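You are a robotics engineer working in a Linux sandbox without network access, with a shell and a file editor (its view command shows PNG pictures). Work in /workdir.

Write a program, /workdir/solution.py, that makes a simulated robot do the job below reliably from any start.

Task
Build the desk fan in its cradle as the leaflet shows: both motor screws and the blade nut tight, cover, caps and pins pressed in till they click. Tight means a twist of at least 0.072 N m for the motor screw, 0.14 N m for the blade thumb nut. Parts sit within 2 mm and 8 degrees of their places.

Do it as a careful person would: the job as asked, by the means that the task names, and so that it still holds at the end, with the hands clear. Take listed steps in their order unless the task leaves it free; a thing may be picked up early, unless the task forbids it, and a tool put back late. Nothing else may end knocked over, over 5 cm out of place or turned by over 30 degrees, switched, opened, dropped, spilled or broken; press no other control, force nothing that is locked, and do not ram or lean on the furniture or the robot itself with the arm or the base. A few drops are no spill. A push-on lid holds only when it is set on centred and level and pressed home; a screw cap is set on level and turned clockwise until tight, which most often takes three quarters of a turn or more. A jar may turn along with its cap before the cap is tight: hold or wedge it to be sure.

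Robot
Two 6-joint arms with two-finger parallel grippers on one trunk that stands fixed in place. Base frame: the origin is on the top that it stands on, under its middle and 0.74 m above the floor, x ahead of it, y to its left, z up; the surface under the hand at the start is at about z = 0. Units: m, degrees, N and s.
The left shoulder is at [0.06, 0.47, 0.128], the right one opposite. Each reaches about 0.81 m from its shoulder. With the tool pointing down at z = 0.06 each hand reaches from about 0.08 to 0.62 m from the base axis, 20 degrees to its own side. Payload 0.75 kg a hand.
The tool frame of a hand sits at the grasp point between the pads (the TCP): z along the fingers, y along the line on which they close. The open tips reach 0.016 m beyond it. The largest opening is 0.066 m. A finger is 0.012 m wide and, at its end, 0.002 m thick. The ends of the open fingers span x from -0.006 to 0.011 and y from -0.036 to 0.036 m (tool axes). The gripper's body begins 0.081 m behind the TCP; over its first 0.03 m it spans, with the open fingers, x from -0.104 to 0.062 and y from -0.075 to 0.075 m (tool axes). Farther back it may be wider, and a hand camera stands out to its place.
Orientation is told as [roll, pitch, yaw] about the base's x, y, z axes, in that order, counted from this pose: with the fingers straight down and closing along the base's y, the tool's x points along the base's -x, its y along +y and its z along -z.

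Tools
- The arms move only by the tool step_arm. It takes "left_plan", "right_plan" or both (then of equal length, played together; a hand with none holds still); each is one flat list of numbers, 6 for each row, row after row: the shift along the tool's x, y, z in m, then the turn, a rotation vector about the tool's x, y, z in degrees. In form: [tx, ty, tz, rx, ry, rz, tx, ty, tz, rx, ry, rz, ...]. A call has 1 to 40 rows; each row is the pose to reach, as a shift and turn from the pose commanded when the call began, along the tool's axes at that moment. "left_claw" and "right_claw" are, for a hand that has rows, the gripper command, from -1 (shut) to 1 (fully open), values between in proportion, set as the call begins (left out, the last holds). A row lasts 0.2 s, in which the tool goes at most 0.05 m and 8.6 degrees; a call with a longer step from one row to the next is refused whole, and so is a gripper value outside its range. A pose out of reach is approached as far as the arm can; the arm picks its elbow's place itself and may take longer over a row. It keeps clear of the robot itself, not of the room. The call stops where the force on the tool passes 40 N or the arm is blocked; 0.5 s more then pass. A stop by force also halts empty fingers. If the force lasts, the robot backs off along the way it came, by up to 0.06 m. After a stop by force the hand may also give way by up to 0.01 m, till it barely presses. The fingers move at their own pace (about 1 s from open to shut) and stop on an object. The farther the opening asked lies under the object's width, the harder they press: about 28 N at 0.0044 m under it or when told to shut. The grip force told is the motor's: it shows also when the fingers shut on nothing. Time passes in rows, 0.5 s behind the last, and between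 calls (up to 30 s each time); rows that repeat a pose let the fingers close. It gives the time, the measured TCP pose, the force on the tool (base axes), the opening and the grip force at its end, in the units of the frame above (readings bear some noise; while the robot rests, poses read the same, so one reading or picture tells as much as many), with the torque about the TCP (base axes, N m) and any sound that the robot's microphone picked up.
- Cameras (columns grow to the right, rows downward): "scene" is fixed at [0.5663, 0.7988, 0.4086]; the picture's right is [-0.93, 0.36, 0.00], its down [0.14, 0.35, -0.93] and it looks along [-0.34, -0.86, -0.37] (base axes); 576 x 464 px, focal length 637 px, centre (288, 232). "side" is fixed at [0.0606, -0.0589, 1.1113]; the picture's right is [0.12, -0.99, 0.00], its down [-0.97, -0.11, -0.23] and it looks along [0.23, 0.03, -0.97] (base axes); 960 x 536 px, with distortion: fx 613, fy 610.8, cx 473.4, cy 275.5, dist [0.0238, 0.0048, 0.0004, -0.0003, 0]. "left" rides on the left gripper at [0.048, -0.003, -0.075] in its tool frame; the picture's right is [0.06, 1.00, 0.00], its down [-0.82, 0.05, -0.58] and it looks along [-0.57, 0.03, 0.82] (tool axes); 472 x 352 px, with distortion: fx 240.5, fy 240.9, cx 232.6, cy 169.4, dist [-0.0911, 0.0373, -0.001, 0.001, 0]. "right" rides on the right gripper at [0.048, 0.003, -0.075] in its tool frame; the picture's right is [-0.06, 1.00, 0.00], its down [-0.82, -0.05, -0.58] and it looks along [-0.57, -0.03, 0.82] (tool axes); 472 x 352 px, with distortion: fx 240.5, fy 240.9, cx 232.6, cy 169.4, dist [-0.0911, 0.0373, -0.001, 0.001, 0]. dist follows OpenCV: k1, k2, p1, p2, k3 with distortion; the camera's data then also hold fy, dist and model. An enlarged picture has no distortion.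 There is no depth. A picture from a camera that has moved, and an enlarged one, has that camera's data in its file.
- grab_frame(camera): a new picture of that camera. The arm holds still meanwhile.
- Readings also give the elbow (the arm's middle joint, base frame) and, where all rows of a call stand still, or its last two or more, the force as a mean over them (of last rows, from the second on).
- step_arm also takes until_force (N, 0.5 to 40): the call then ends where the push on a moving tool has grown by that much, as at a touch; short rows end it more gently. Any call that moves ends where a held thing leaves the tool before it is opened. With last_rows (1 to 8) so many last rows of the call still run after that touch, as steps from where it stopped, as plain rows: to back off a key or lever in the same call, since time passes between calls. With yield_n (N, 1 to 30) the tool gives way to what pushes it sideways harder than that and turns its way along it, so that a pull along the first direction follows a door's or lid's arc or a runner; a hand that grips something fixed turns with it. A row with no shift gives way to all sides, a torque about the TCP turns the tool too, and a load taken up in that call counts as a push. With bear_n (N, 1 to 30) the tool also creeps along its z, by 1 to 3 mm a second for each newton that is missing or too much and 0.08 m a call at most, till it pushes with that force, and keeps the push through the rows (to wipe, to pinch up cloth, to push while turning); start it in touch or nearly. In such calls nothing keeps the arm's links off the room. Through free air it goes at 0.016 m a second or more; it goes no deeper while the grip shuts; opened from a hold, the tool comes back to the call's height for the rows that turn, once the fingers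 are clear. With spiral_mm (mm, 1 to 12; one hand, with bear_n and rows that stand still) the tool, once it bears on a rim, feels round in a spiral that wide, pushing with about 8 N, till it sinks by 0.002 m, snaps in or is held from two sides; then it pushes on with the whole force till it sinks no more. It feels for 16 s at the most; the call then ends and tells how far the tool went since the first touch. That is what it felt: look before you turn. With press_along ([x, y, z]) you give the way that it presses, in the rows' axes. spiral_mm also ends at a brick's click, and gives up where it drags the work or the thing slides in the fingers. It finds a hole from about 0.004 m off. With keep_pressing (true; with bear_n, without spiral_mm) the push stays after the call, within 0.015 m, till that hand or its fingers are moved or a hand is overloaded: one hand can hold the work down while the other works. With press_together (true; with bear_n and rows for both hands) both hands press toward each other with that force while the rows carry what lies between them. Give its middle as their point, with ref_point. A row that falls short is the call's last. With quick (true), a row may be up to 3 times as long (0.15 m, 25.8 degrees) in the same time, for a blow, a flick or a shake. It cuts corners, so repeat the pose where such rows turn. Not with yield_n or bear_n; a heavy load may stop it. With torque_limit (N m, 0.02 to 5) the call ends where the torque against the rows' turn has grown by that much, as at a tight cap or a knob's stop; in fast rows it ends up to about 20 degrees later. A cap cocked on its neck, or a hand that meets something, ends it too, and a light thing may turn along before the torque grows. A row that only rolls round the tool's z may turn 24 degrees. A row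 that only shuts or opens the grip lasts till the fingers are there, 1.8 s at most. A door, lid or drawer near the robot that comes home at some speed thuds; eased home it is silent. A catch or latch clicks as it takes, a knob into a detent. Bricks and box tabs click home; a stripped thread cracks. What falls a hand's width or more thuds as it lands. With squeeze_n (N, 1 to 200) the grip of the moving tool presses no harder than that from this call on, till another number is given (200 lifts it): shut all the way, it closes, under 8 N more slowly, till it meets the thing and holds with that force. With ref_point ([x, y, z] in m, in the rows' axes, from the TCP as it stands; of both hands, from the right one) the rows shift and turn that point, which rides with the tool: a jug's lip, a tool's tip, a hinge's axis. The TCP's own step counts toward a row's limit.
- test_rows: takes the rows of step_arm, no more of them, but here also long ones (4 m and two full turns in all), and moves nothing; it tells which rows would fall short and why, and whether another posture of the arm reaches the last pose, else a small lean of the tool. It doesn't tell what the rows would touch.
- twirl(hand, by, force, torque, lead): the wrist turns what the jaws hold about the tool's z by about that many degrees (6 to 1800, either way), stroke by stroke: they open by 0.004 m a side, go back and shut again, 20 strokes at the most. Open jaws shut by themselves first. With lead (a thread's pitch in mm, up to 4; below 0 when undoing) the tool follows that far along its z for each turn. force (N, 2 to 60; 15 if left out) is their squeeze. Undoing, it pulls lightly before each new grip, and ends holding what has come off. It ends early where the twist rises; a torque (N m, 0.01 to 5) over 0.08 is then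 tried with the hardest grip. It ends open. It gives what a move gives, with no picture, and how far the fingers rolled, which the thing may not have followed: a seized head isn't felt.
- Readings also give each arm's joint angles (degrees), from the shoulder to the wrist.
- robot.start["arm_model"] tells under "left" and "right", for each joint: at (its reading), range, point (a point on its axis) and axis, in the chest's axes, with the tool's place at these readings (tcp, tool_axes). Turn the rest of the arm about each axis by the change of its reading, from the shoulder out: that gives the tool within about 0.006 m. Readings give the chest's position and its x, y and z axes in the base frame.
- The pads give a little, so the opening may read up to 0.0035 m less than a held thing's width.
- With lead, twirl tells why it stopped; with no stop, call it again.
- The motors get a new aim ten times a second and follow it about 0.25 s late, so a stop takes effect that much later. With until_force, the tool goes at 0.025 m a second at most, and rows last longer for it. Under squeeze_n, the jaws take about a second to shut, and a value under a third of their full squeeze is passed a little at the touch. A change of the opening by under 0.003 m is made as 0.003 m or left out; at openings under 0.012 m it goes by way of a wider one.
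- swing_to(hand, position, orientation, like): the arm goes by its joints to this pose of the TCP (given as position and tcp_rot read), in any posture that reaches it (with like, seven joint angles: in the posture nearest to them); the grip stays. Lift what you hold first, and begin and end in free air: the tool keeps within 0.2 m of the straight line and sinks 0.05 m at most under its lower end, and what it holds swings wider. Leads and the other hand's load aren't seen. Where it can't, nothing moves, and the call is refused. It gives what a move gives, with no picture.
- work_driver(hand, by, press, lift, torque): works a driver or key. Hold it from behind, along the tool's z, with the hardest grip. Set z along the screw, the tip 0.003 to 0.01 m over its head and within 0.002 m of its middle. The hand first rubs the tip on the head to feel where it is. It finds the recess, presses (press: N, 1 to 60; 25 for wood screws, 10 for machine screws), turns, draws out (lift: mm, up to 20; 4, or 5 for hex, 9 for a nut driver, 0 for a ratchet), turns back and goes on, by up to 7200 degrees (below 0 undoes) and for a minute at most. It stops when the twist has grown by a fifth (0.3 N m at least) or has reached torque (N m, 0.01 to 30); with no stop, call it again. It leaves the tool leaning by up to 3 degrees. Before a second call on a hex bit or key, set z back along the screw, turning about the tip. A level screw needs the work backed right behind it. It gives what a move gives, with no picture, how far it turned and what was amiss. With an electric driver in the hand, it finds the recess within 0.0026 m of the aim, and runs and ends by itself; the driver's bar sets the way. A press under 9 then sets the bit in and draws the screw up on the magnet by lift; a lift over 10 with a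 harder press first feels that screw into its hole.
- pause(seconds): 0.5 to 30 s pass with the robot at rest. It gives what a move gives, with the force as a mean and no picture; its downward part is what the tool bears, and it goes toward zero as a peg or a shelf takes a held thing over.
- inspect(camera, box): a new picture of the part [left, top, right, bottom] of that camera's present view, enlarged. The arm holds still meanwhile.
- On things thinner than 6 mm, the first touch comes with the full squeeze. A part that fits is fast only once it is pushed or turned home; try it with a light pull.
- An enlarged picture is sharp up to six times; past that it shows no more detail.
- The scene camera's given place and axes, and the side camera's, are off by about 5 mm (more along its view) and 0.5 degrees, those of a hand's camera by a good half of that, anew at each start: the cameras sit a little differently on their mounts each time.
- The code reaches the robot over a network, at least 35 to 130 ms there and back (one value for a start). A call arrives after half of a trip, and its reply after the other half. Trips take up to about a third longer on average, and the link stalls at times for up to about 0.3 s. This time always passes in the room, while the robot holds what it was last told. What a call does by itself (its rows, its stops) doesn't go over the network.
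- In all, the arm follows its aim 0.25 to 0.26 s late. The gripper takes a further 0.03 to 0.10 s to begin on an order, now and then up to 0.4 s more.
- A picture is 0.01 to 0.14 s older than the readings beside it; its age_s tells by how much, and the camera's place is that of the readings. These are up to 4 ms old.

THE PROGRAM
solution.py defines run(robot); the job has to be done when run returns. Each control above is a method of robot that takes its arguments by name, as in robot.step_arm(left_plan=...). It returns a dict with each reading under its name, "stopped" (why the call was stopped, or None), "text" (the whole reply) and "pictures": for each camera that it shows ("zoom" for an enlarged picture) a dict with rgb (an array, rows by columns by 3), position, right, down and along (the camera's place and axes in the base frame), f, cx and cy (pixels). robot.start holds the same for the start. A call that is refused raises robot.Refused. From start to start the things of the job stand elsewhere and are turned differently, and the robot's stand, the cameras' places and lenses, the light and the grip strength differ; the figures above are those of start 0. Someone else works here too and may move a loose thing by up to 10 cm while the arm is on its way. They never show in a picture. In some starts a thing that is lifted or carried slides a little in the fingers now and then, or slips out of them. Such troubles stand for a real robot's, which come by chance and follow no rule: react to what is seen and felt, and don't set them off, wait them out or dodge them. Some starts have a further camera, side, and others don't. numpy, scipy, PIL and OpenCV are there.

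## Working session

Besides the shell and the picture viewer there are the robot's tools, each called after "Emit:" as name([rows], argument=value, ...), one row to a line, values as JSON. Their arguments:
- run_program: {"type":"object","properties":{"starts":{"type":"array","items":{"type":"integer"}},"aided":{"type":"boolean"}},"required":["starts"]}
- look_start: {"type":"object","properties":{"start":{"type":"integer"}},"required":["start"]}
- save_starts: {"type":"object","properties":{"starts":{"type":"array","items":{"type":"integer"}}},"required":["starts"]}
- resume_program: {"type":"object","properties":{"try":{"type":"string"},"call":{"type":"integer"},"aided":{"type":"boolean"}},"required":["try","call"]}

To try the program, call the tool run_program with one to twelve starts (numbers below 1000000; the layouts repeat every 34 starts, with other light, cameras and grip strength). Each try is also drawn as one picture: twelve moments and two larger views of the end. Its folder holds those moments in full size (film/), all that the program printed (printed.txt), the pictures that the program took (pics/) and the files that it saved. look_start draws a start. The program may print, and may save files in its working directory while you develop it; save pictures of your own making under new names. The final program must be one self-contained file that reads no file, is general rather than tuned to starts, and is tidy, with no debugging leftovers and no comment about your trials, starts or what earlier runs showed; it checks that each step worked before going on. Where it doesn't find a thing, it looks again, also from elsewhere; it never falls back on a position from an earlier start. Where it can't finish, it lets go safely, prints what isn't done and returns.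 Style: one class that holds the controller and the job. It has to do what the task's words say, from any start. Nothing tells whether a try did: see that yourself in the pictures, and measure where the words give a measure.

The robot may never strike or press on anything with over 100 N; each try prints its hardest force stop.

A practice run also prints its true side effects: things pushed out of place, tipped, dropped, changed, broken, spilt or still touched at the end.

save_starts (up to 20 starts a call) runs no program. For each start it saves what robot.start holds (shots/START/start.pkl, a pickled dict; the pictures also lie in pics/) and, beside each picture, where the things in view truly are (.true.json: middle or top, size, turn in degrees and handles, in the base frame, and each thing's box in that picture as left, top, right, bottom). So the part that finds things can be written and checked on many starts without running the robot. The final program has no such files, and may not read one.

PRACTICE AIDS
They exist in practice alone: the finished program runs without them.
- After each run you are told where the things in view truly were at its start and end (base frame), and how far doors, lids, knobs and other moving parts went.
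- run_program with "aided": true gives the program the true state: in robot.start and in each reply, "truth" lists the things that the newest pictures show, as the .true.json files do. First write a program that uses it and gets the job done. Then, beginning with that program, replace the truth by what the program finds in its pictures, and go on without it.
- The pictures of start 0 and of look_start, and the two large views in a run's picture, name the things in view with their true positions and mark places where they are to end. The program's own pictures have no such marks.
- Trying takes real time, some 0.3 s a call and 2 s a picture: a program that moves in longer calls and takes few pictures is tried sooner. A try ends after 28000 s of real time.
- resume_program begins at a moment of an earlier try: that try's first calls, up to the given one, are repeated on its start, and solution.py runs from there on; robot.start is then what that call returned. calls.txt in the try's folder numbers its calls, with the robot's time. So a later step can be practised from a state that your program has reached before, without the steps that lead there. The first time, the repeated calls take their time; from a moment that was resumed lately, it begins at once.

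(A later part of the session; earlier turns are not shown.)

```bash
cd /workdir; ls; wc -l src/*.py dev/*.py; cat src/00_head.py src/10_models.py
```

```text
ck
data
dev
exp
pics
runs
shots
solution.py
src
start0
v
  136 src/00_head.py
   70 src/10_models.py
  140 src/12_parts.py
   47 src/15_tables.py
  255 src/20_robot.py
  175 src/30_vision.py
  108 src/40_look.py
   41 src/42_survey.py
   93 src/50_things.py
  153 src/55_handle.py
   16 src/60_job.py
   69 dev/lib.py
    8 dev/mark.py
   31 dev/meas.py
   13 dev/mont.py
   60 dev/off.py
   89 dev/ol.py
   20 dev/plot.py
  112 dev/run.py
    8 dev/see.py
   10 dev/truths.py
 1654 total
"""Builds the desk fan in its cradle, in the order of the leaflet.

The arms' readings are too rough for the fits, so every grasp and every
insertion is steered by the hand cameras: edge models of the parts are fitted
to enlarged pictures, which gives the pose of the target and of the held part
relative to the fingers.

Poses are 4 x 4 matrices in metres. Part drawings are in millimetres.
"""
import itertools
from types import SimpleNamespace

import cv2
import numpy as np
from scipy.spatial.transform import Rotation

MM, DEG = 1e-3, np.pi / 180
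UNITS = np.array([MM, MM, MM, DEG, DEG, DEG])
DOWN = np.diag([-1.0, 1.0, -1.0, 1.0])


# ---------------------------------------------------------------- geometry

def shift(x=0.0, y=0.0, z=0.0):
    pose = np.eye(4)
    pose[:3, 3] = x, y, z
    return pose


def turn(x=0.0, y=0.0, z=0.0):
    """The turn by a rotation vector in degrees."""
    return motion(np.radians([0, 0, 0, x, y, z]))


def motion(step):
    """The pose of a shift (m) and a rotation vector (rad)."""
    pose = shift(*step[:3])
    pose[:3, :3] = cv2.Rodrigues(np.array(step[3:], float))[0]
    return pose


def step_of(pose):
    return np.r_[pose[:3, 3], Rotation.from_matrix(pose[:3, :3]).as_rotvec()]


def inverse(pose):
    back = np.eye(4)
    back[:3, :3] = pose[:3, :3].T
    back[:3, 3] = -pose[:3, :3].T @ pose[:3, 3]
    return back


def apply(pose, points):
    return np.asarray(points) @ pose[:3, :3].T + pose[:3, 3]


def norm(vectors):
    return np.linalg.norm(vectors, axis=-1)


def unit(vectors):
    return vectors / np.maximum(norm(vectors), 1e-12)[..., None]


def heading(pose):
    return np.degrees(np.arctan2(pose[1, 0], pose[0, 0]))


def tilt(pose):
    return np.degrees(np.arccos(np.clip(pose[2, 2], -1, 1)))


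def lying(x, y, yaw=0.0, z=0.0):
    return shift(x, y, z) @ turn(z=yaw)


def belly_down(pose):
    """The pose spun about its z till its x points as far up as it can."""
    return pose @ turn(z=np.degrees(np.arctan2(pose[2, 1], pose[2, 0])))


def raised(pose, height):
    return shift(z=height) @ pose


def blend(start, end, share):
    return start @ motion(step_of(inverse(start) @ end) * share)


def hinge(axis, angles):
    poses = np.tile(np.eye(4), np.shape(angles) + (1, 1))
    a, b = (axis + 1) % 3, (axis + 2) % 3
    poses[..., a, a] = poses[..., b, b] = np.cos(angles)
    poses[..., b, a], poses[..., a, b] = np.sin(angles), -np.sin(angles)
    return poses


# -------------------------------------------------------------------- arms
# Joint angles are in radians and count the same way round for both arms.

AXES, CRANK = (2, 1, 1, 0, 1, 0), 0.05955
LINKS = (shift(), shift(), shift(CRANK, 0, 0.3) @ turn(y=-90), shift(0.3), shift(), shift())
FLANGE = shift(0.1997) @ turn(y=90)
LOWEST = np.radians([-150, -60, 20, -150, 14, -166])
HIGHEST = np.radians([150, 66, 165, 150, 120, 166])


def chain(base, angles):
    """The frames of the six joints and of the tool, for one or many postures."""
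    frames, frame = [], base
    for link, axis, angle in zip(LINKS, AXES, np.moveaxis(np.asarray(angles), -1, 0)):
        frame = frame @ link @ hinge(axis, angle)
        frames.append(frame)
    return np.stack(frames + [frame @ FLANGE], -3)


def jacobian(frames, point):
    axes = frames[np.arange(6), :3, AXES]
    return np.r_[np.cross(axes, point - frames[:6, :3, 3]).T, axes.T]


def posture(base, pose):
    """The joint angles that reach the tool pose, or None."""
    wrist = inverse(base) @ pose @ inverse(FLANGE)
    (x, y, z), upper = wrist[:3, 3], np.hypot(CRANK, 0.3)
    cosine = (x * x + y * y + z * z - upper ** 2 - 0.09) / (0.6 * upper)
    if abs(cosine) > 1:
        return None
    bend, crank, waist = np.arccos(cosine), np.arctan2(CRANK, 0.3), np.arctan2(y, x)
    lift = np.arctan2(np.hypot(x, y), z) - np.arctan2(0.3 * np.sin(bend), upper + 0.3 * cosine)
    rest = hinge(1, np.pi / 2 - lift - bend) @ hinge(2, -waist) @ wrist
    angles = np.array([waist, lift - crank, bend + crank, np.arctan2(rest[1, 0], -rest[2, 0]),
                       np.arccos(np.clip(rest[0, 0], -1, 1)), np.arctan2(rest[0, 1], rest[0, 2])])
    return angles if (angles > LOWEST).all() and (angles < HIGHEST).all() else None


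# ------------------------------------------------------------ part drawings
# A tint is the mix of red, green and blue in which a face stands out from
# what lies beyond its edge.

LIGHT, DARK = (0.3, 0.4, 0.3), (-0.3, -0.4, -0.3)
GREEN, ORANGE, TEAL = (-1, 1, 0), (0.7, -0.35, -0.35), (-1, 0.5, 0.5)
BRASS, ROSY, BLUE = (0.7, 0.3, -1), (1, 0, 0), (-0.7, -0.3, 1)
ANY = (0, 0, 0)


def disc(r, x=0.0, y=0.0):
    a = np.linspace(0, 2 * np.pi, 72, endpoint=False)
    return np.c_[x + r * np.cos(a), y + r * np.sin(a)]


def oblong(x0, x1, y0, y1, r=0.0):
    x0, x1, y0, y1 = min(x0, x1), max(x0, x1), min(y0, y1), max(y0, y1)
    arcs = np.split(disc(r), 4)
    corners = [(x1 - r, y1 - r), (x0 + r, y1 - r), (x0 + r, y0 + r), (x1 - r, y0 + r)]
    return np.vstack([np.vstack([arcs[i], arcs[(i + 1) % 4][:1]]) + c for i, c in enumerate(corners)])


def drawing(step, faces=(), tubes=(), lines=(), floor=0.0):
    """An edge model with a relief map that tells what the part hides.

    faces: (height, tint, outline, holes...), seen from above; no tint, no edges.
    tubes: (start, end, start radius, end radius, tint), seen by their outlines.
    lines: (tint, points...), with the face on their left.
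    floor: the height under which the faces hide nothing.
    """
    lines = list(lines)
    for z, tint, outline, *holes in faces:
        if tint is not None:
            lines += [rim(tint, z, loop) for loop in [outline] + [hole[::-1] for hole in holes]]
    points, tangents, tints = [np.zeros((0, 3))], [np.zeros((0, 3))], []
    for tint, *path in lines:
        path = np.array(path, float)
        run = np.r_[0, np.cumsum(norm(np.diff(path, axis=0)))]
        count = max(int(round(run[-1] / step)), 2)
        at = (np.arange(count) + 0.5) * run[-1] / count
        piece = np.searchsorted(run, at) - 1
        along = unit(path[piece + 1] - path[piece])
        points.append(path[piece] + along * (at - run[piece])[:, None])
        tangents.append(along)
        tints += [tint] * count
    relief = np.full((800, 800), -np.inf, np.float32)
    for z, _, *loops in sorted(faces, key=lambda face: face[0]):
        mask = np.zeros(relief.shape, np.uint8)
        cv2.fillPoly(mask, [np.round((loop * 2 + 400) * 16).astype(np.int32) for loop in loops], 1, shift=4)
        relief[cv2.erode(mask, np.ones((3, 3), np.uint8)) > 0] = z * MM
    tubes = [(np.array(a) * MM, np.array(b) * MM, ra * MM, rb * MM, tint) for a, b, ra, rb, tint in tubes]
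    points = np.vstack(points) * MM
    return SimpleNamespace(points=points, tangents=np.vstack(tangents), tints=np.array(tints, float).reshape(-1, 3),
                           tubes=tubes, relief=relief, step=step * MM, floor=floor * MM,
                           top=max(float(relief.max()), 0.0),
                           middle=np.array([0, 0, (points[:, 2].min() + points[:, 2].max()) / 2]))


def post(r, z0, z1, tint, x=0.0, y=0.0):
    return (x, y, z0), (x, y, z1), r, r, tint


def rim(tint, z, loop):
    return (tint, *np.c_[np.vstack([loop, loop[:1]]), np.full(len(loop) + 1, z)])


def round_about(points, count):
    """Copies of the points, turned evenly about z."""
    points = np.array(points, float)
    return [points @ turn(z=360 * i / count)[:points.shape[1], :points.shape[1]].T for i in range(count)]
```

```bash
cd /workdir; cat src/12_parts.py src/15_tables.py src/20_robot.py
```

```text
CORNERS = list(itertools.product((1, -1), repeat=2))


def cradle_drawing():
    faces, tubes, lines = [(8, LIGHT, oblong(-79.5, 79.5, -111.5, 111.5)), (5.8, LIGHT, oblong(116.9, 149.2, -118, 118))], [], []
    for a, b in CORNERS:
        bracket = np.array([(77.65, 68.4), (77.65, 106.8), (40.4, 106.8), (40.4, 99.95), (70.8, 99.95), (70.8, 68.4)]) * (a, b)
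        faces += [(8, DARK, bracket[::a * b]), (17, None, bracket)]
        lines.append((DARK, *np.c_[bracket[:3], [24.2] * 3][::a * b]))
    for y in range(-100, 101, 40):
        faces += [(30, None, disc(6.8, 133.05, y)), (5.8, DARK, disc(6.8, 133.05, y))]
        tubes.append(post(6.8, 5.8, 30, DARK, 133.05, y))
    return drawing(2.5, faces, tubes, lines)


def housing_drawing():
    shell = oblong(-70, 70, -99, 99, 6)
    faces = [(46, LIGHT, shell, oblong(-66.8, 66.8, -37.8, 95.7, 1), oblong(-66.8, 66.8, -95.7, -41, 1)),
             (0.9, GREEN, shell), (39, None, oblong(-69, 69, -98, -39)),
             (38.2, LIGHT, disc(66.6, 0, 29), disc(64.15, 0, 29)), (15.1, LIGHT, disc(17.3, 0, 29), disc(15, 0, 29))]
    faces += [(46, LIGHT, disc(7.5, 58 * a, 29 + 58 * b), disc(3.5, 58 * a, 29 + 58 * b)) for a, b in CORNERS]
    faces += [(22.2, LIGHT, disc(6.1, x, 29), disc(2.8, x, 29)) for x in (26, -26)]
    return drawing(1.5, faces)


def motor_drawing():
    ear = disc(7.2, 26)[np.r_[-22:23]]
    faces = [(24.3, ANY, disc(13.2)), (24.3, None, disc(14)), (27.1, BRASS, disc(5.9)), (46, None, disc(3)), (0, DARK, disc(14))]
    lines = []
    for s in (1, -1):
        faces.append((21.4, None, s * np.vstack([(10, -9.1), (20, -7.1), ear, (20, 7.1), (10, 9.1)]), disc(3.3, 26 * s)))
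        lines += [(LIGHT, *np.c_[s * ear, [21.4] * len(ear)]), rim(LIGHT, 21.4, disc(3.3, 26 * s)[::-1]),
                  (LIGHT, (12 * s, -9.1 * s, 21.4), (20 * s, -7.1 * s, 21.4)),
                  (LIGHT, (20 * s, 7.1 * s, 21.4), (12 * s, 9.1 * s, 21.4))]
    return drawing(1, faces, [post(3, 29, 44, ANY)], lines)


def screw_drawing():
    return drawing(0.5, (), [post(4.5, 12.9, 16, ANY), post(2.5, 1, 12.9, ANY)],
                   [rim(ANY, 17, disc(3.7)), rim(ANY, 16, disc(4.5)), rim(ANY, 12.9, disc(4.5))])


def rotor_drawing():
    blade = [(27, -17, 1.6), (49.2, -22.2, 1.6), (59.2, -14.7, 1.6), (59.9, 11.9, 10), (51.2, 16.9, 10), (13, 0.6, 10)]
    lines = [(LIGHT, *edge) for edge in round_about(blade, 5) + round_about(np.c_[disc(13)[1:11], [10] * 10], 5)]
    faces = [(6, None, face) for face in round_about([(13, -4), (56, 0), (59.9, 11.9), (51.2, 16.9), (13, 0.6)], 5)]
    return drawing(1.5, faces + [(10, None, disc(13))], (), lines + [rim(LIGHT, 10, disc(3)[::-1])])


def nut_drawing():
    a = np.linspace(0, 2 * np.pi, 120, endpoint=False)
    lobes = (12.4 + 0.58 * np.cos(10 * a))[:, None] * np.c_[np.cos(a), np.sin(a)]
    return drawing(1, [(14, ORANGE, lobes), (2.5, ORANGE, lobes)], [post(12.8, 2.5, 14, ORANGE)])


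def battery_drawing():
    return drawing(1.5, [(18, ROSY, oblong(-20.1, 20.1, -8.2, 8.2)), (17.5, None, oblong(-32.5, 32.5, -9.2, 9.2))],
                   [((-30, y, 9), (30, y, 9), 9.2, 9.2, TEAL) for y in (9.2, -9.2)])


def board_drawing():
    faces = [(1.6, GREEN, oblong(-22, 22, -17, 17), disc(1.9, 16), disc(1.9, -16)), (11, (1, -0.5, 0.5), disc(8.2)), (28, None, disc(2.9))]
    return drawing(1, faces, [post(2.9, 12, 25, BRASS)], [rim(BRASS, 28, disc(1.6))])


def cover_drawing():
    shell = oblong(-70, 70, -28.5, 28.5, 6)
    return drawing(1.5, [(19, LIGHT, shell, disc(4.2, 38, -1.6)), (6, LIGHT, shell)])


def wheel_drawing():
    return drawing(1, [(13, ANY, disc(12.7)), (0, DARK, disc(13.9))], [post(13.9, 0, 12, DARK)])


def guard_drawing():
    shell = oblong(-70, 70, -70, 70, 6)
    return drawing(1.5, [(19, LIGHT, shell, disc(64.1), *[disc(4.4, 58.2 * a, 58.2 * b) for a, b in CORNERS]),
                         (6, LIGHT, shell), (19, None, disc(65)), (28.2, LIGHT, disc(20.1), disc(16.5))])


def pin_drawing():
    tubes = [post(6.45, 23.5, 30.5, DARK), post(2.7, 2.6, 23.5, DARK), ((0, 0, 0), (0, 0, 2.6), 1.4, 2.7, DARK)]
    return drawing(0.8, (), tubes, [rim(ANY, 32, disc(5.4)), rim(ANY, 23.5, disc(6.45)), rim(ANY, 0, disc(1.4))])


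def hub_drawing():
    pale = (0, 0.3, 0.7)
    return drawing(1.2, [(9.2, ORANGE, disc(19.1)), (5.8, ORANGE, disc(19.1))], (),
                   [rim(pale, 11, disc(11.4)), rim(pale, 11, disc(10.6)[::-1])])


def driver_drawing():
    """The electric driver, from the tip of its bit."""
    cross = np.vstack(round_about([(5.2, -1.3), (5.2, 1.3), (1.3, 1.3)], 4))
    pad = [(-21.2, y, z) for y, z in ((12.8, 126.3), (12.8, 189.8), (-12.8, 189.8), (-12.8, 126.3), (12.8, 126.3))]
    tubes = [post(5.5, 120, 214, BLUE, 15.5 * a, 15.5 * b) for a, b in CORNERS]
    tubes += [post(3.3, 26, 60, DARK), post(3, 13, 24, DARK), ((0, 0, 0), (0, 0, 8), 0.8, 2.4, DARK)]
    return drawing(2, [(219, None, oblong(-20.5, 20.5, -20.5, 20.5, 5.5))], tubes, [rim(LIGHT, 220, cross), (BLUE, *pad)], 116)


def part(name, model, blocks, fold, hold, width, spare=16, closings=None):
    """A kind of part, with its origin in the middle of its underside.

    blocks: the room it takes, as in BENCH. fold: how often it repeats in a full turn (0: round).
    hold: where the fingers' ends go; width: how wide it is there; spare: how much wider they open.
    closings: the turns about z of the line on which they close, from y.
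    """
    balls = [np.c_[model.points, np.full(len(model.points), MM)][::max(len(model.points) // 70, 1)]]
    balls += [np.linspace((*a, ra), (*b, rb), 4) for a, b, ra, rb, _ in model.tubes]
    balls = np.vstack(balls)
    return SimpleNamespace(name=name, model=model, blocks=np.array(blocks, float), balls=balls, fold=fold,
                           radius=(norm(balls[:, :2]) + balls[:, 3]).max(),
                           hold=np.array(hold) * MM, width=width * MM, spare=spare * MM,
                           closings=np.arange(0, 360, 15) if closings is None else closings)


def round_block(r, top):
    return 0, 0, 0, r, r, r, top


CRADLE = cradle_drawing()
ACROSS = (0, 180)
HOUSING = part("housing", housing_drawing(), [(0, 0, 0, 70, 99, 6, 46)], 1, (0, 29, 6.5), 34.6,
               closings=(0, 180, 20, 160, 200, 340, 40, 140, 220, 320))
MOTOR = part("motor", motor_drawing(), [round_block(14, 27), (0, 0, 0, 33.2, 7.2, 7, 21.4), round_block(3, 46)], 2,
             (0, 0, 14.5), 28, closings=(0, 180, 12, 168, 192, 348))
SCREW = part("motor screw", screw_drawing(), [round_block(4.5, 17)], 0, (0, 0, 12.5), 9, 10)
ROTOR = part("rotor", rotor_drawing(), [round_block(61, 10)], 5, (0, 0, 6.6), 26, 6)
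NUT = part("blade nut", nut_drawing(), [round_block(13, 14)], 10, (0, 0, 4), 25.5, closings=np.arange(0, 360, 18))
BATTERY = part("battery", battery_drawing(), [(0, 0, 0, 33, 18.5, 6, 18)], 2, (0, 0, 5.5), 37, closings=ACROSS)
BOARD = part("speed board", board_drawing(), [(0, 0, 0, 22, 17, 0, 3), round_block(8.2, 11), round_block(3, 28)], 2,
             (0, 0, 4.5), 16.4, 12)
COVER = part("battery cover", cover_drawing(), [(0, 0, 0, 70, 28.5, 6, 19)], 1, (0, 0, 9), 57, 9, ACROSS)
WHEEL = part("speed wheel cap", wheel_drawing(), [round_block(14, 13)], 0, (0, 0, 4), 27.6)
GUARD = part("front guard", guard_drawing(), [(0, 0, 0, 70, 70, 6, 19), round_block(20, 28)], 4, (0, 0, 21.5), 40)
PIN = part("push pin", pin_drawing(), [round_block(6.5, 32)], 0, (0, 0, 27), 12.9, 10)
HUB = part("hub cap", hub_drawing(), [round_block(19.1, 11)], 0, (0, 0, 4), 38.2)
DRIVER = part("electric driver", driver_drawing(), [(0, 0, 0, 21, 21, 5, 220)], 1, (0, 0, 157), 42, 24)

# A finger as a wedge of half spaces (x, y from the pad outward, z | limit), a little oversize.
FINGER_WEDGE = np.array([[1, 0, 0.39, 0.0158], [-1, 0, 0.39, 0.0100], [0, -1, -0.09, -0.0002],
                         [0, 1, 0.42, 0.0100], [0, 1, 0, 0.028], [1, 0, 0, 0.032], [0, 0, 1, 0.0172],
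                         [0, 0, -1, 0.09]])
# The robot as balls (frame, x, y, z, radius in mm); a finger's y counts from its pad.
BODY = np.array([(1, 0, 0, z, 55) for z in (110, 180, 250, 300)] + [(2, 0, 0, 0, 55)]
                + [(2, x, 0, 0, 40) for x in range(60, 301, 48)] + [(6, 0, 0, z, 42) for z in (-160, -120)]
                + [(6, x, y, -86, 20) for x in (-8, 8) for y in range(-60, 61, 24)]
                + [(6, 51, 0, -74, 19), (6, 35, 0, -100, 22), (6, -55, 0, -135, 32)]
                + [(6, x, y, z, 22) for x, z in ((-98, -113), (-76, -116), (-92, -138)) for y in (-10, 10)], float)
FINGER = np.array([(x * (3.5 + 0.3 * back) + 3, 1 + 0.21 * back, 14.5 - back, 1.8 + 0.21 * back)
                   for back in (0, 4, 9, 15, 23, 33, 46, 62) for x in (-1, 0, 1)])
# How far (degrees) friction lets each joint trail its aim.
PLAY = np.radians([0.1, 0.65, 0.3, 0.13, 0.15, 0.13])
STIFFNESS = np.array([80, 265, 227, 10, 37, 10])
FINGER_ENDS = np.array([3, 0, 16]) * MM
PARKED = np.radians([-50, -18, 112, 0, 80, 0])
# How far (mm, degrees) an arm's stand, its joint zeros and its camera may be off.
DOUBT = np.r_[np.array([60, 60, 2, 0.5, 0.5, 1.2]) * UNITS, np.radians([0.01, 0.4, 0.4, 3, 2.5, 2.5]),
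              np.array([3, 3, 3.5, 0.25, 0.25, 0.25]) * UNITS]

# The bench round the cradle as blocks: x, y, yaw, half length, half width, corner radius, top (mm).
BENCH = {
    "back wall": [(925, 0, 0, 500, 1500, 0, 2000)],
    "side wall": [(0, -1097, 0, 1500, 500, 0, 2000)],
    "leaflet": [(400, -5, 0, 192 - 32 * i, 225, 0, 54 * (i + 1)) for i in range(5)],
    "spares": [(360, 450, 0, 62, 150, 0, 55)],
    "stand": [(45, 427, 0, 105, 42, 0, 72), (78, 425, 0, 18, 18, 18, 205)],
    "plate": [(0, 0, 0, 79.5, 111.5, 0, 8)],
    "brackets": [(x * a, y * b, 0, dx, dy, 0, 24.2) for a in (1, -1) for b in (1, -1)
                 for x, y, dx, dy in ((74.2, 87.6, 3.5, 19.2), (59, 103.4, 18.6, 3.5))],
    "rack": [(133, 0, 0, 16, 118, 0, 6)] + [(133, y, 0, 7, 7, 7, 38 if y > 50 else 32) for y in range(-100, 101, 40)],
}
BENCH_TOP = SimpleNamespace(part=None, pose=shift())
SPOTS = [(x, y) for i, y in enumerate((0.4, 0.23, 0.07, -0.1, -0.26, -0.4, -0.53))
         for x in (-0.23, -0.07, 0.11, 0.28)[::(-1) ** i]
         if not (x > 0.2 and abs(y) < 0.15 or x < 0 and y > 0.3 or x < -0.2 and y < -0.3)] + [(-0.18, -0.52)]


class Trouble(Exception):
    """A step didn't work out."""


class Moved(Trouble):
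    """A part doesn't lie where the plan took it to be."""


class FanBuilder:
    def __init__(self, robot):
        self.robot, self.reply = robot, robot.start
        self.random = np.random.default_rng(0)
        self.blocks = {name: np.array(blocks, float) for name, blocks in BENCH.items()}
        self.blocks["driver"] = np.array([(-5.5, 424, 0, 23, 23, 4, 228)])
        self.left, self.right = self.arms = [self.new_arm("left", 1), self.new_arm("right", -1)]
        self.things = []
        self.note(robot.start)
        self.note_stands()

    def new_arm(self, name, side):
        lens = self.reply["pictures"][name]
        arm = SimpleNamespace(name=name, side=side, stand=shift(0.06, side * 0.47, 0.128), load=None, claw=1.0,
                              signs=np.array([-side, 1, 1, -side, 1, -side]), aim=self.told_pose(name),
                              lag=np.array([PLAY, -PLAY]), way=np.zeros(6, int), errors=np.zeros(18), sights=[],
                              size=np.array(lens["rgb"].shape[1::-1]), lens=lens, lost_aim=False)
        arm.told_mount = inverse(arm.aim) @ self.told_camera(lens)
        arm.base, arm.zeros, arm.mount = self.geometry(arm, arm.errors)
        return arm

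    # -------------------------------------------------------------- readings

    def told_pose(self, name):
        pose = shift(*self.reply[name + "_position"])
        pose[:3, :3] = Rotation.from_euler("xyz", self.reply[name + "_tcp_rot"], degrees=True).as_matrix()
        return pose @ DOWN

    @staticmethod
    def told_camera(shot):
        pose = shift(*shot["position"])
        pose[:3, :3] = Rotation.from_matrix(np.c_[shot["right"], shot["down"], shot["along"]]).as_matrix()
        return pose

    @staticmethod
    def geometry(arm, errors):
        """The shoulder's pose in the cradle's frame, the joint zeros and the camera's mount."""
        return shift(-0.293, 0.02) @ arm.stand @ motion(errors[:6]), errors[6:12], arm.told_mount @ motion(errors[12:])

    def told_angles(self, arm, pose):
        """The read joint angles, sharpened by a read tool pose."""
        angles = np.radians(np.delete(self.reply[arm.name + "_joint angles"], 2)) * arm.signs
        frames = chain(arm.stand, angles)
        miss = np.r_[pose[:3, 3] - frames[6, :3, 3], step_of(pose @ inverse(frames[6]))[3:]]
        weight = np.array([20, 20, 20, 3, 3, 3])
        rows = np.r_[jacobian(frames, pose[:3, 3]) * weight[:, None], np.eye(6)]
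        return angles + np.linalg.lstsq(rows, np.r_[miss * weight, np.zeros(6)], rcond=None)[0]

    def note(self, reply):
        self.reply = reply
        for arm in self.arms:
            arm.read = self.told_angles(arm, self.told_pose(arm.name))
            arm.width = reply[arm.name + "_width"]
        return reply

    def note_stands(self):
        middle = (self.left.base[:2, 3] + self.right.base[:2, 3]) / 2 / MM
        self.blocks["pole"] = np.array([(middle[0] - 60, middle[1], 0, 58, 58, 58, 40),
                                        (middle[0] - 70, middle[1], 0, 40, 30, 10, 2000)])
        for arm in self.arms:
            x, y = arm.base[:2, 3] / MM
            self.blocks[arm.name + " base"] = np.array([(x, y, 0, 104, 104, 90, 25), (x, y, 0, 72, 72, 72, 160),
                                                        (x - 140, y, 0, 60, 50, 0, 90)])

    @staticmethod
    def angles(arm):
        return arm.read + arm.zeros

    def tool(self, arm):
        """Where the tool truly is, in the cradle's frame."""
        return chain(arm.base, self.angles(arm))[6]

    def other(self, arm):
        return self.right if arm is self.left else self.left

    # ------------------------------------------------------------ clearances

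    def balls(self, arm, angles, width, load):
        """Centres (posture, ball) and radii of the arm's body, then its fingers, then its load."""
        fingers = np.vstack([(FINGER * MM + (0, width / 2, 0, 0)) * (1, side, 1, 1) for side in (1, -1)])
        balls = [BODY[:, 1:] * MM, fingers]
        if load is not None:
            balls.append(np.c_[apply(load.pose, load.part.balls[:, :3]), load.part.balls[:, 3]])
        balls = np.vstack(balls)
        owners = np.r_[BODY[:, 0], np.full(len(balls) - len(BODY), 6)].astype(int)
        frames = chain(arm.base, np.atleast_2d(angles))[:, owners]
        return np.einsum("nbij,bj->nbi", frames[..., :3, :3], balls[:, :3]) + frames[..., :3, 3], balls[:, 3]

    def gaps(self, centres, ignore=()):
        """The distance from each point to the nearest block."""
        blocks = np.vstack([blocks for name, blocks in self.blocks.items() if name not in ignore])
        x, y, yaw, length, width, corner, top = (blocks * (MM, MM, DEG, MM, MM, MM, MM)).T
        dx, dy = centres[..., :1] - x, centres[..., 1:2] - y
        u = np.abs(dx * np.cos(yaw) + dy * np.sin(yaw)) - length + corner
        v = np.abs(dy * np.cos(yaw) - dx * np.sin(yaw)) - width + corner
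        beside = np.hypot(np.maximum(u, 0), np.maximum(v, 0)) + np.minimum(np.maximum(u, v), 0) - corner
        above = centres[..., 2:] - top
        inside = np.minimum(np.maximum(beside, above), 0)
        return (np.hypot(np.maximum(beside, 0), np.maximum(above, 0)) + inside).min(-1)

    def clearance(self, arm, angles, width=None, load=None, touching=None, alone=False):
        """For each posture the least gaps of the arm's body and of its fingers with their load.

        touching: the blocks that fingers and load may touch, as they then may the table.
        """
        centres, radii = self.balls(arm, angles, arm.width if width is None else width, load)
        count = len(BODY)
        body = np.minimum(self.gaps(centres[:, :count]), centres[:, :count, 2])
        tips = self.gaps(centres[:, count:], touching or ())
        gaps = np.c_[body, np.minimum(tips, centres[:, count:, 2]) if touching is None else tips] - radii
        hand, upper = slice(11, None), slice(0, 3)
        own = norm(centres[:, hand, None] - centres[:, None, upper]) - radii[hand, None] - radii[upper]
        gaps[:, hand] = np.minimum(gaps[:, hand], own.min(2))
        if not alone:
            mate = self.other(arm)
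            others, sizes = self.balls(mate, self.angles(mate), mate.width, mate.load)
            near = norm(others[0, :, None] - centres[:, 13]).min(1) < 0.5
            if near.any():
                apart = norm(centres[:, :, None] - others[0, near]) - sizes[near] - radii[:, None]
                gaps = np.minimum(gaps, apart.min(2) - 8 * MM)
        gaps[:, 0] = 1
        return gaps[:, :count].min(1), gaps[:, count:].min(1)

    def room(self, arm, angles, **options):
        return np.minimum(*self.clearance(arm, angles, load=arm.load, **options))

    # ---------------------------------------------------------------- moving

    @staticmethod
    def spread_out(arm, corners, stride):
        """Postures along the joint-space path, at most a stride (m, or 3 rad per m) apart."""
        path = [corners[0]]
        for start, end in zip(corners, corners[1:]):
            tools = chain(arm.base, np.linspace(start, end, 9))[:, 6]
            turns = norm(np.diff(tools[:, :3, :3], axis=0).reshape(8, 9)) / np.sqrt(2)
            longest = max(norm(np.diff(tools[:, :3, 3], axis=0)).max(), turns.max() / 3, np.abs(end - start).max() / 32)
            path += list(np.linspace(start, end, int(8 * longest / stride) + 2)[1:])

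    def route(self, arm, goal, margin=18 * MM):
        """The corners of a free joint-space path to the goal."""
        start = self.angles(arm)
        ends = self.room(arm, [start, goal])

        def free(corners):
            path = self.spread_out(arm, corners, 0.02)
            away = [np.abs(path - end).max(1) * 0.08 for end in (start, goal)]
            needed = np.minimum(margin, np.minimum(ends[0] + away[0], ends[1] + away[1]) - 2 * MM)
            return (self.room(arm, path) > needed).all()

        def lifted(angles, height):
            higher = posture(arm.base, raised(chain(arm.base, angles)[6], height))
            return angles - (0, height * 2, 0, 0, 0, 0) if higher is None else higher

        if free([start, goal]):
            return [start, goal]
        hubs = np.array([lifted(end, height) for end in (start, goal) for height in (0.04, 0.1, 0.18)])
        centres = np.vstack([hubs, hubs[[1, 4]].mean(0), start, goal, PARKED * (arm.side, 1, 1, 1, 1, 1)])
        outward, inward, tried = [], [], set()
        for spread in (0.1, 0.15, 0.2, 0.3, 0.4, 0.5, 0.6):
            hubs = hubs[self.room(arm, hubs) > min(margin, ends.min() + 5 * MM)]
            outward += [tuple(hub) for hub in hubs if free([start, hub])]
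            inward += [tuple(hub) for hub in hubs if free([hub, goal])]
            ways = [np.array([start, *pair, goal]) for pair in set(itertools.product(outward, inward)) - tried]
            for way in sorted(ways, key=lambda way: norm(np.diff(way, axis=0)).sum())[:40]:
                tried.add((tuple(way[1]), tuple(way[2])))
                if free(way[1:3]):
                    return way
            hubs = np.clip(self.random.normal(np.tile(centres, (3, 1)), spread), LOWEST, HIGHEST)
        raise Trouble(f"no free way for the {arm.name} arm")

    def send(self, arm, poses, **options):
        """Commands the poses, given as the robot reads them, one to a row."""
        while poses:
            rows = [step_of(inverse(arm.aim) @ pose) / (1, 1, 1, DEG, DEG, DEG) for pose in poses[:40]]
            rows = list(itertools.takewhile(lambda row: norm(row[3:]) < 165, rows))
            reply = self.note(self.robot.step_arm(**{arm.name + "_plan": np.ravel(rows).tolist()}, **options))
            arm.aim, poses = poses[len(rows) - 1], poses[len(rows):]
            if reply["stopped"]:
                for each in self.arms:
                    each.aim = self.told_pose(each.name)
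                raise Trouble(reply["stopped"])

    def aim_at(self, arm, aims, **options):
        """Commands the joint angles, given as the robot reads them."""
        poses = [arm.aim]
        for pose in chain(arm.stand, aims)[:, 6]:
            step = step_of(inverse(poses[-1]) @ pose)
            count = int(max(norm(step[:3]) / 0.049, norm(step[3:]) / (8.5 * DEG))) + 1
            poses += [blend(poses[-1], pose, (i + 1) / count) for i in range(count)]
        self.send(arm, poses[1:], **options)

    def drive(self, arm, path, push=0.0, rest=0, learn=True, **options):
        """Runs through the postures, each joint aimed ahead by what friction holds it back."""
        aims, before = [], self.angles(arm)
        for angles in path:
            change = angles - before
            arm.way = np.where(np.abs(change) > 0.08 * DEG, change > 0, arm.way).astype(int)
            aims.append(angles - arm.zeros - arm.lag[arm.way, range(6)])
            before = np.where(np.abs(change) > 0.08 * DEG, angles, before)
        aims[-1] = aims[-1] + push
        self.aim_at(arm, aims + aims[-1:] * rest, **options)
        if learn:
            miss = np.clip(self.angles(arm) - path[-1], -1.2 * DEG, 1.2 * DEG)
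            arm.lag[arm.way, range(6)] += 0.55 * miss
            arm.lag[1 - arm.way, range(6)] += 0.25 * miss
            middle, play = arm.lag.mean(0), np.clip((arm.lag[0] - arm.lag[1]) / 2, 0.5 * PLAY, 1.6 * PLAY)
            arm.lag = np.array([middle + play, middle - play])

    def travel(self, arm, pose, rest=1):
        """Takes the tool to the pose through free air."""
        goal = pose if np.ndim(pose) == 1 else posture(arm.base, pose)
        if goal is None:
            raise Trouble(f"out of the {arm.name} arm's reach")
        path = self.spread_out(arm, self.route(arm, goal), 0.04)
        ease = [path[-1] + (path[-2] - path[-1]) * 0.25] if len(path) > 2 else []
        self.drive(arm, [*path[1:-1], *ease, goal], rest=rest)

    def line(self, arm, pose, stride):
        start = self.tool(arm)
        step = step_of(inverse(start) @ pose)
        count = int(max(norm(step[:3]), norm(step[3:]) / 4) / stride) + 1
        path = [posture(arm.base, blend(start, pose, (i + 1) / count)) for i in range(count)]
        if path[-1] is None:
            raise Trouble(f"out of the {arm.name} arm's reach")
        return [angles for angles in path if angles is not None]

    def glide(self, arm, pose, stride=0.012, **options):
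        """Takes the tool straight to the pose."""
        self.drive(arm, self.line(arm, pose, stride), **options)

    def settle(self, arm, pose, within=0.5, point=(0, 0, 0), height=1.2, tries=12):
        """Nudges the arm till a point of the tool is that near (mm) to its place, sideways and in height."""
        for _ in range(tries):
            miss = (apply(self.tool(arm), point) - apply(pose, point)) / MM
            if norm(miss[:2]) < within and abs(miss[2]) < height:
                break
            self.glide(arm, pose, rest=1)
        return norm((apply(self.tool(arm), point) - apply(pose, point))[:2]) / MM

    def roll(self, arm, angle, stride=23, rest=0, **options):
        """Turns the last joint alone, clockwise as seen from behind; returns how far it trails (degrees)."""
        steps = np.linspace(0, angle, int(abs(angle) / stride) + 2)[1:].tolist() + [angle] * rest
        self.send(arm, [arm.aim @ turn(z=step) for step in steps], **options)
        return np.degrees(self.told_angles(arm, arm.aim)[5] - arm.read[5])

    def set_claw(self, arm, width, **options):
        arm.claw = float(np.clip(width / 0.033 - 1, -1, 1))
        still = {arm.name + "_plan": [0.0] * 6, arm.name + "_claw": arm.claw}
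        self.note(self.robot.step_arm(**still, **options))

    def park(self, arm):
        self.travel(arm, PARKED * (arm.side, 1, 1, 1, 1, 1), rest=0)
```

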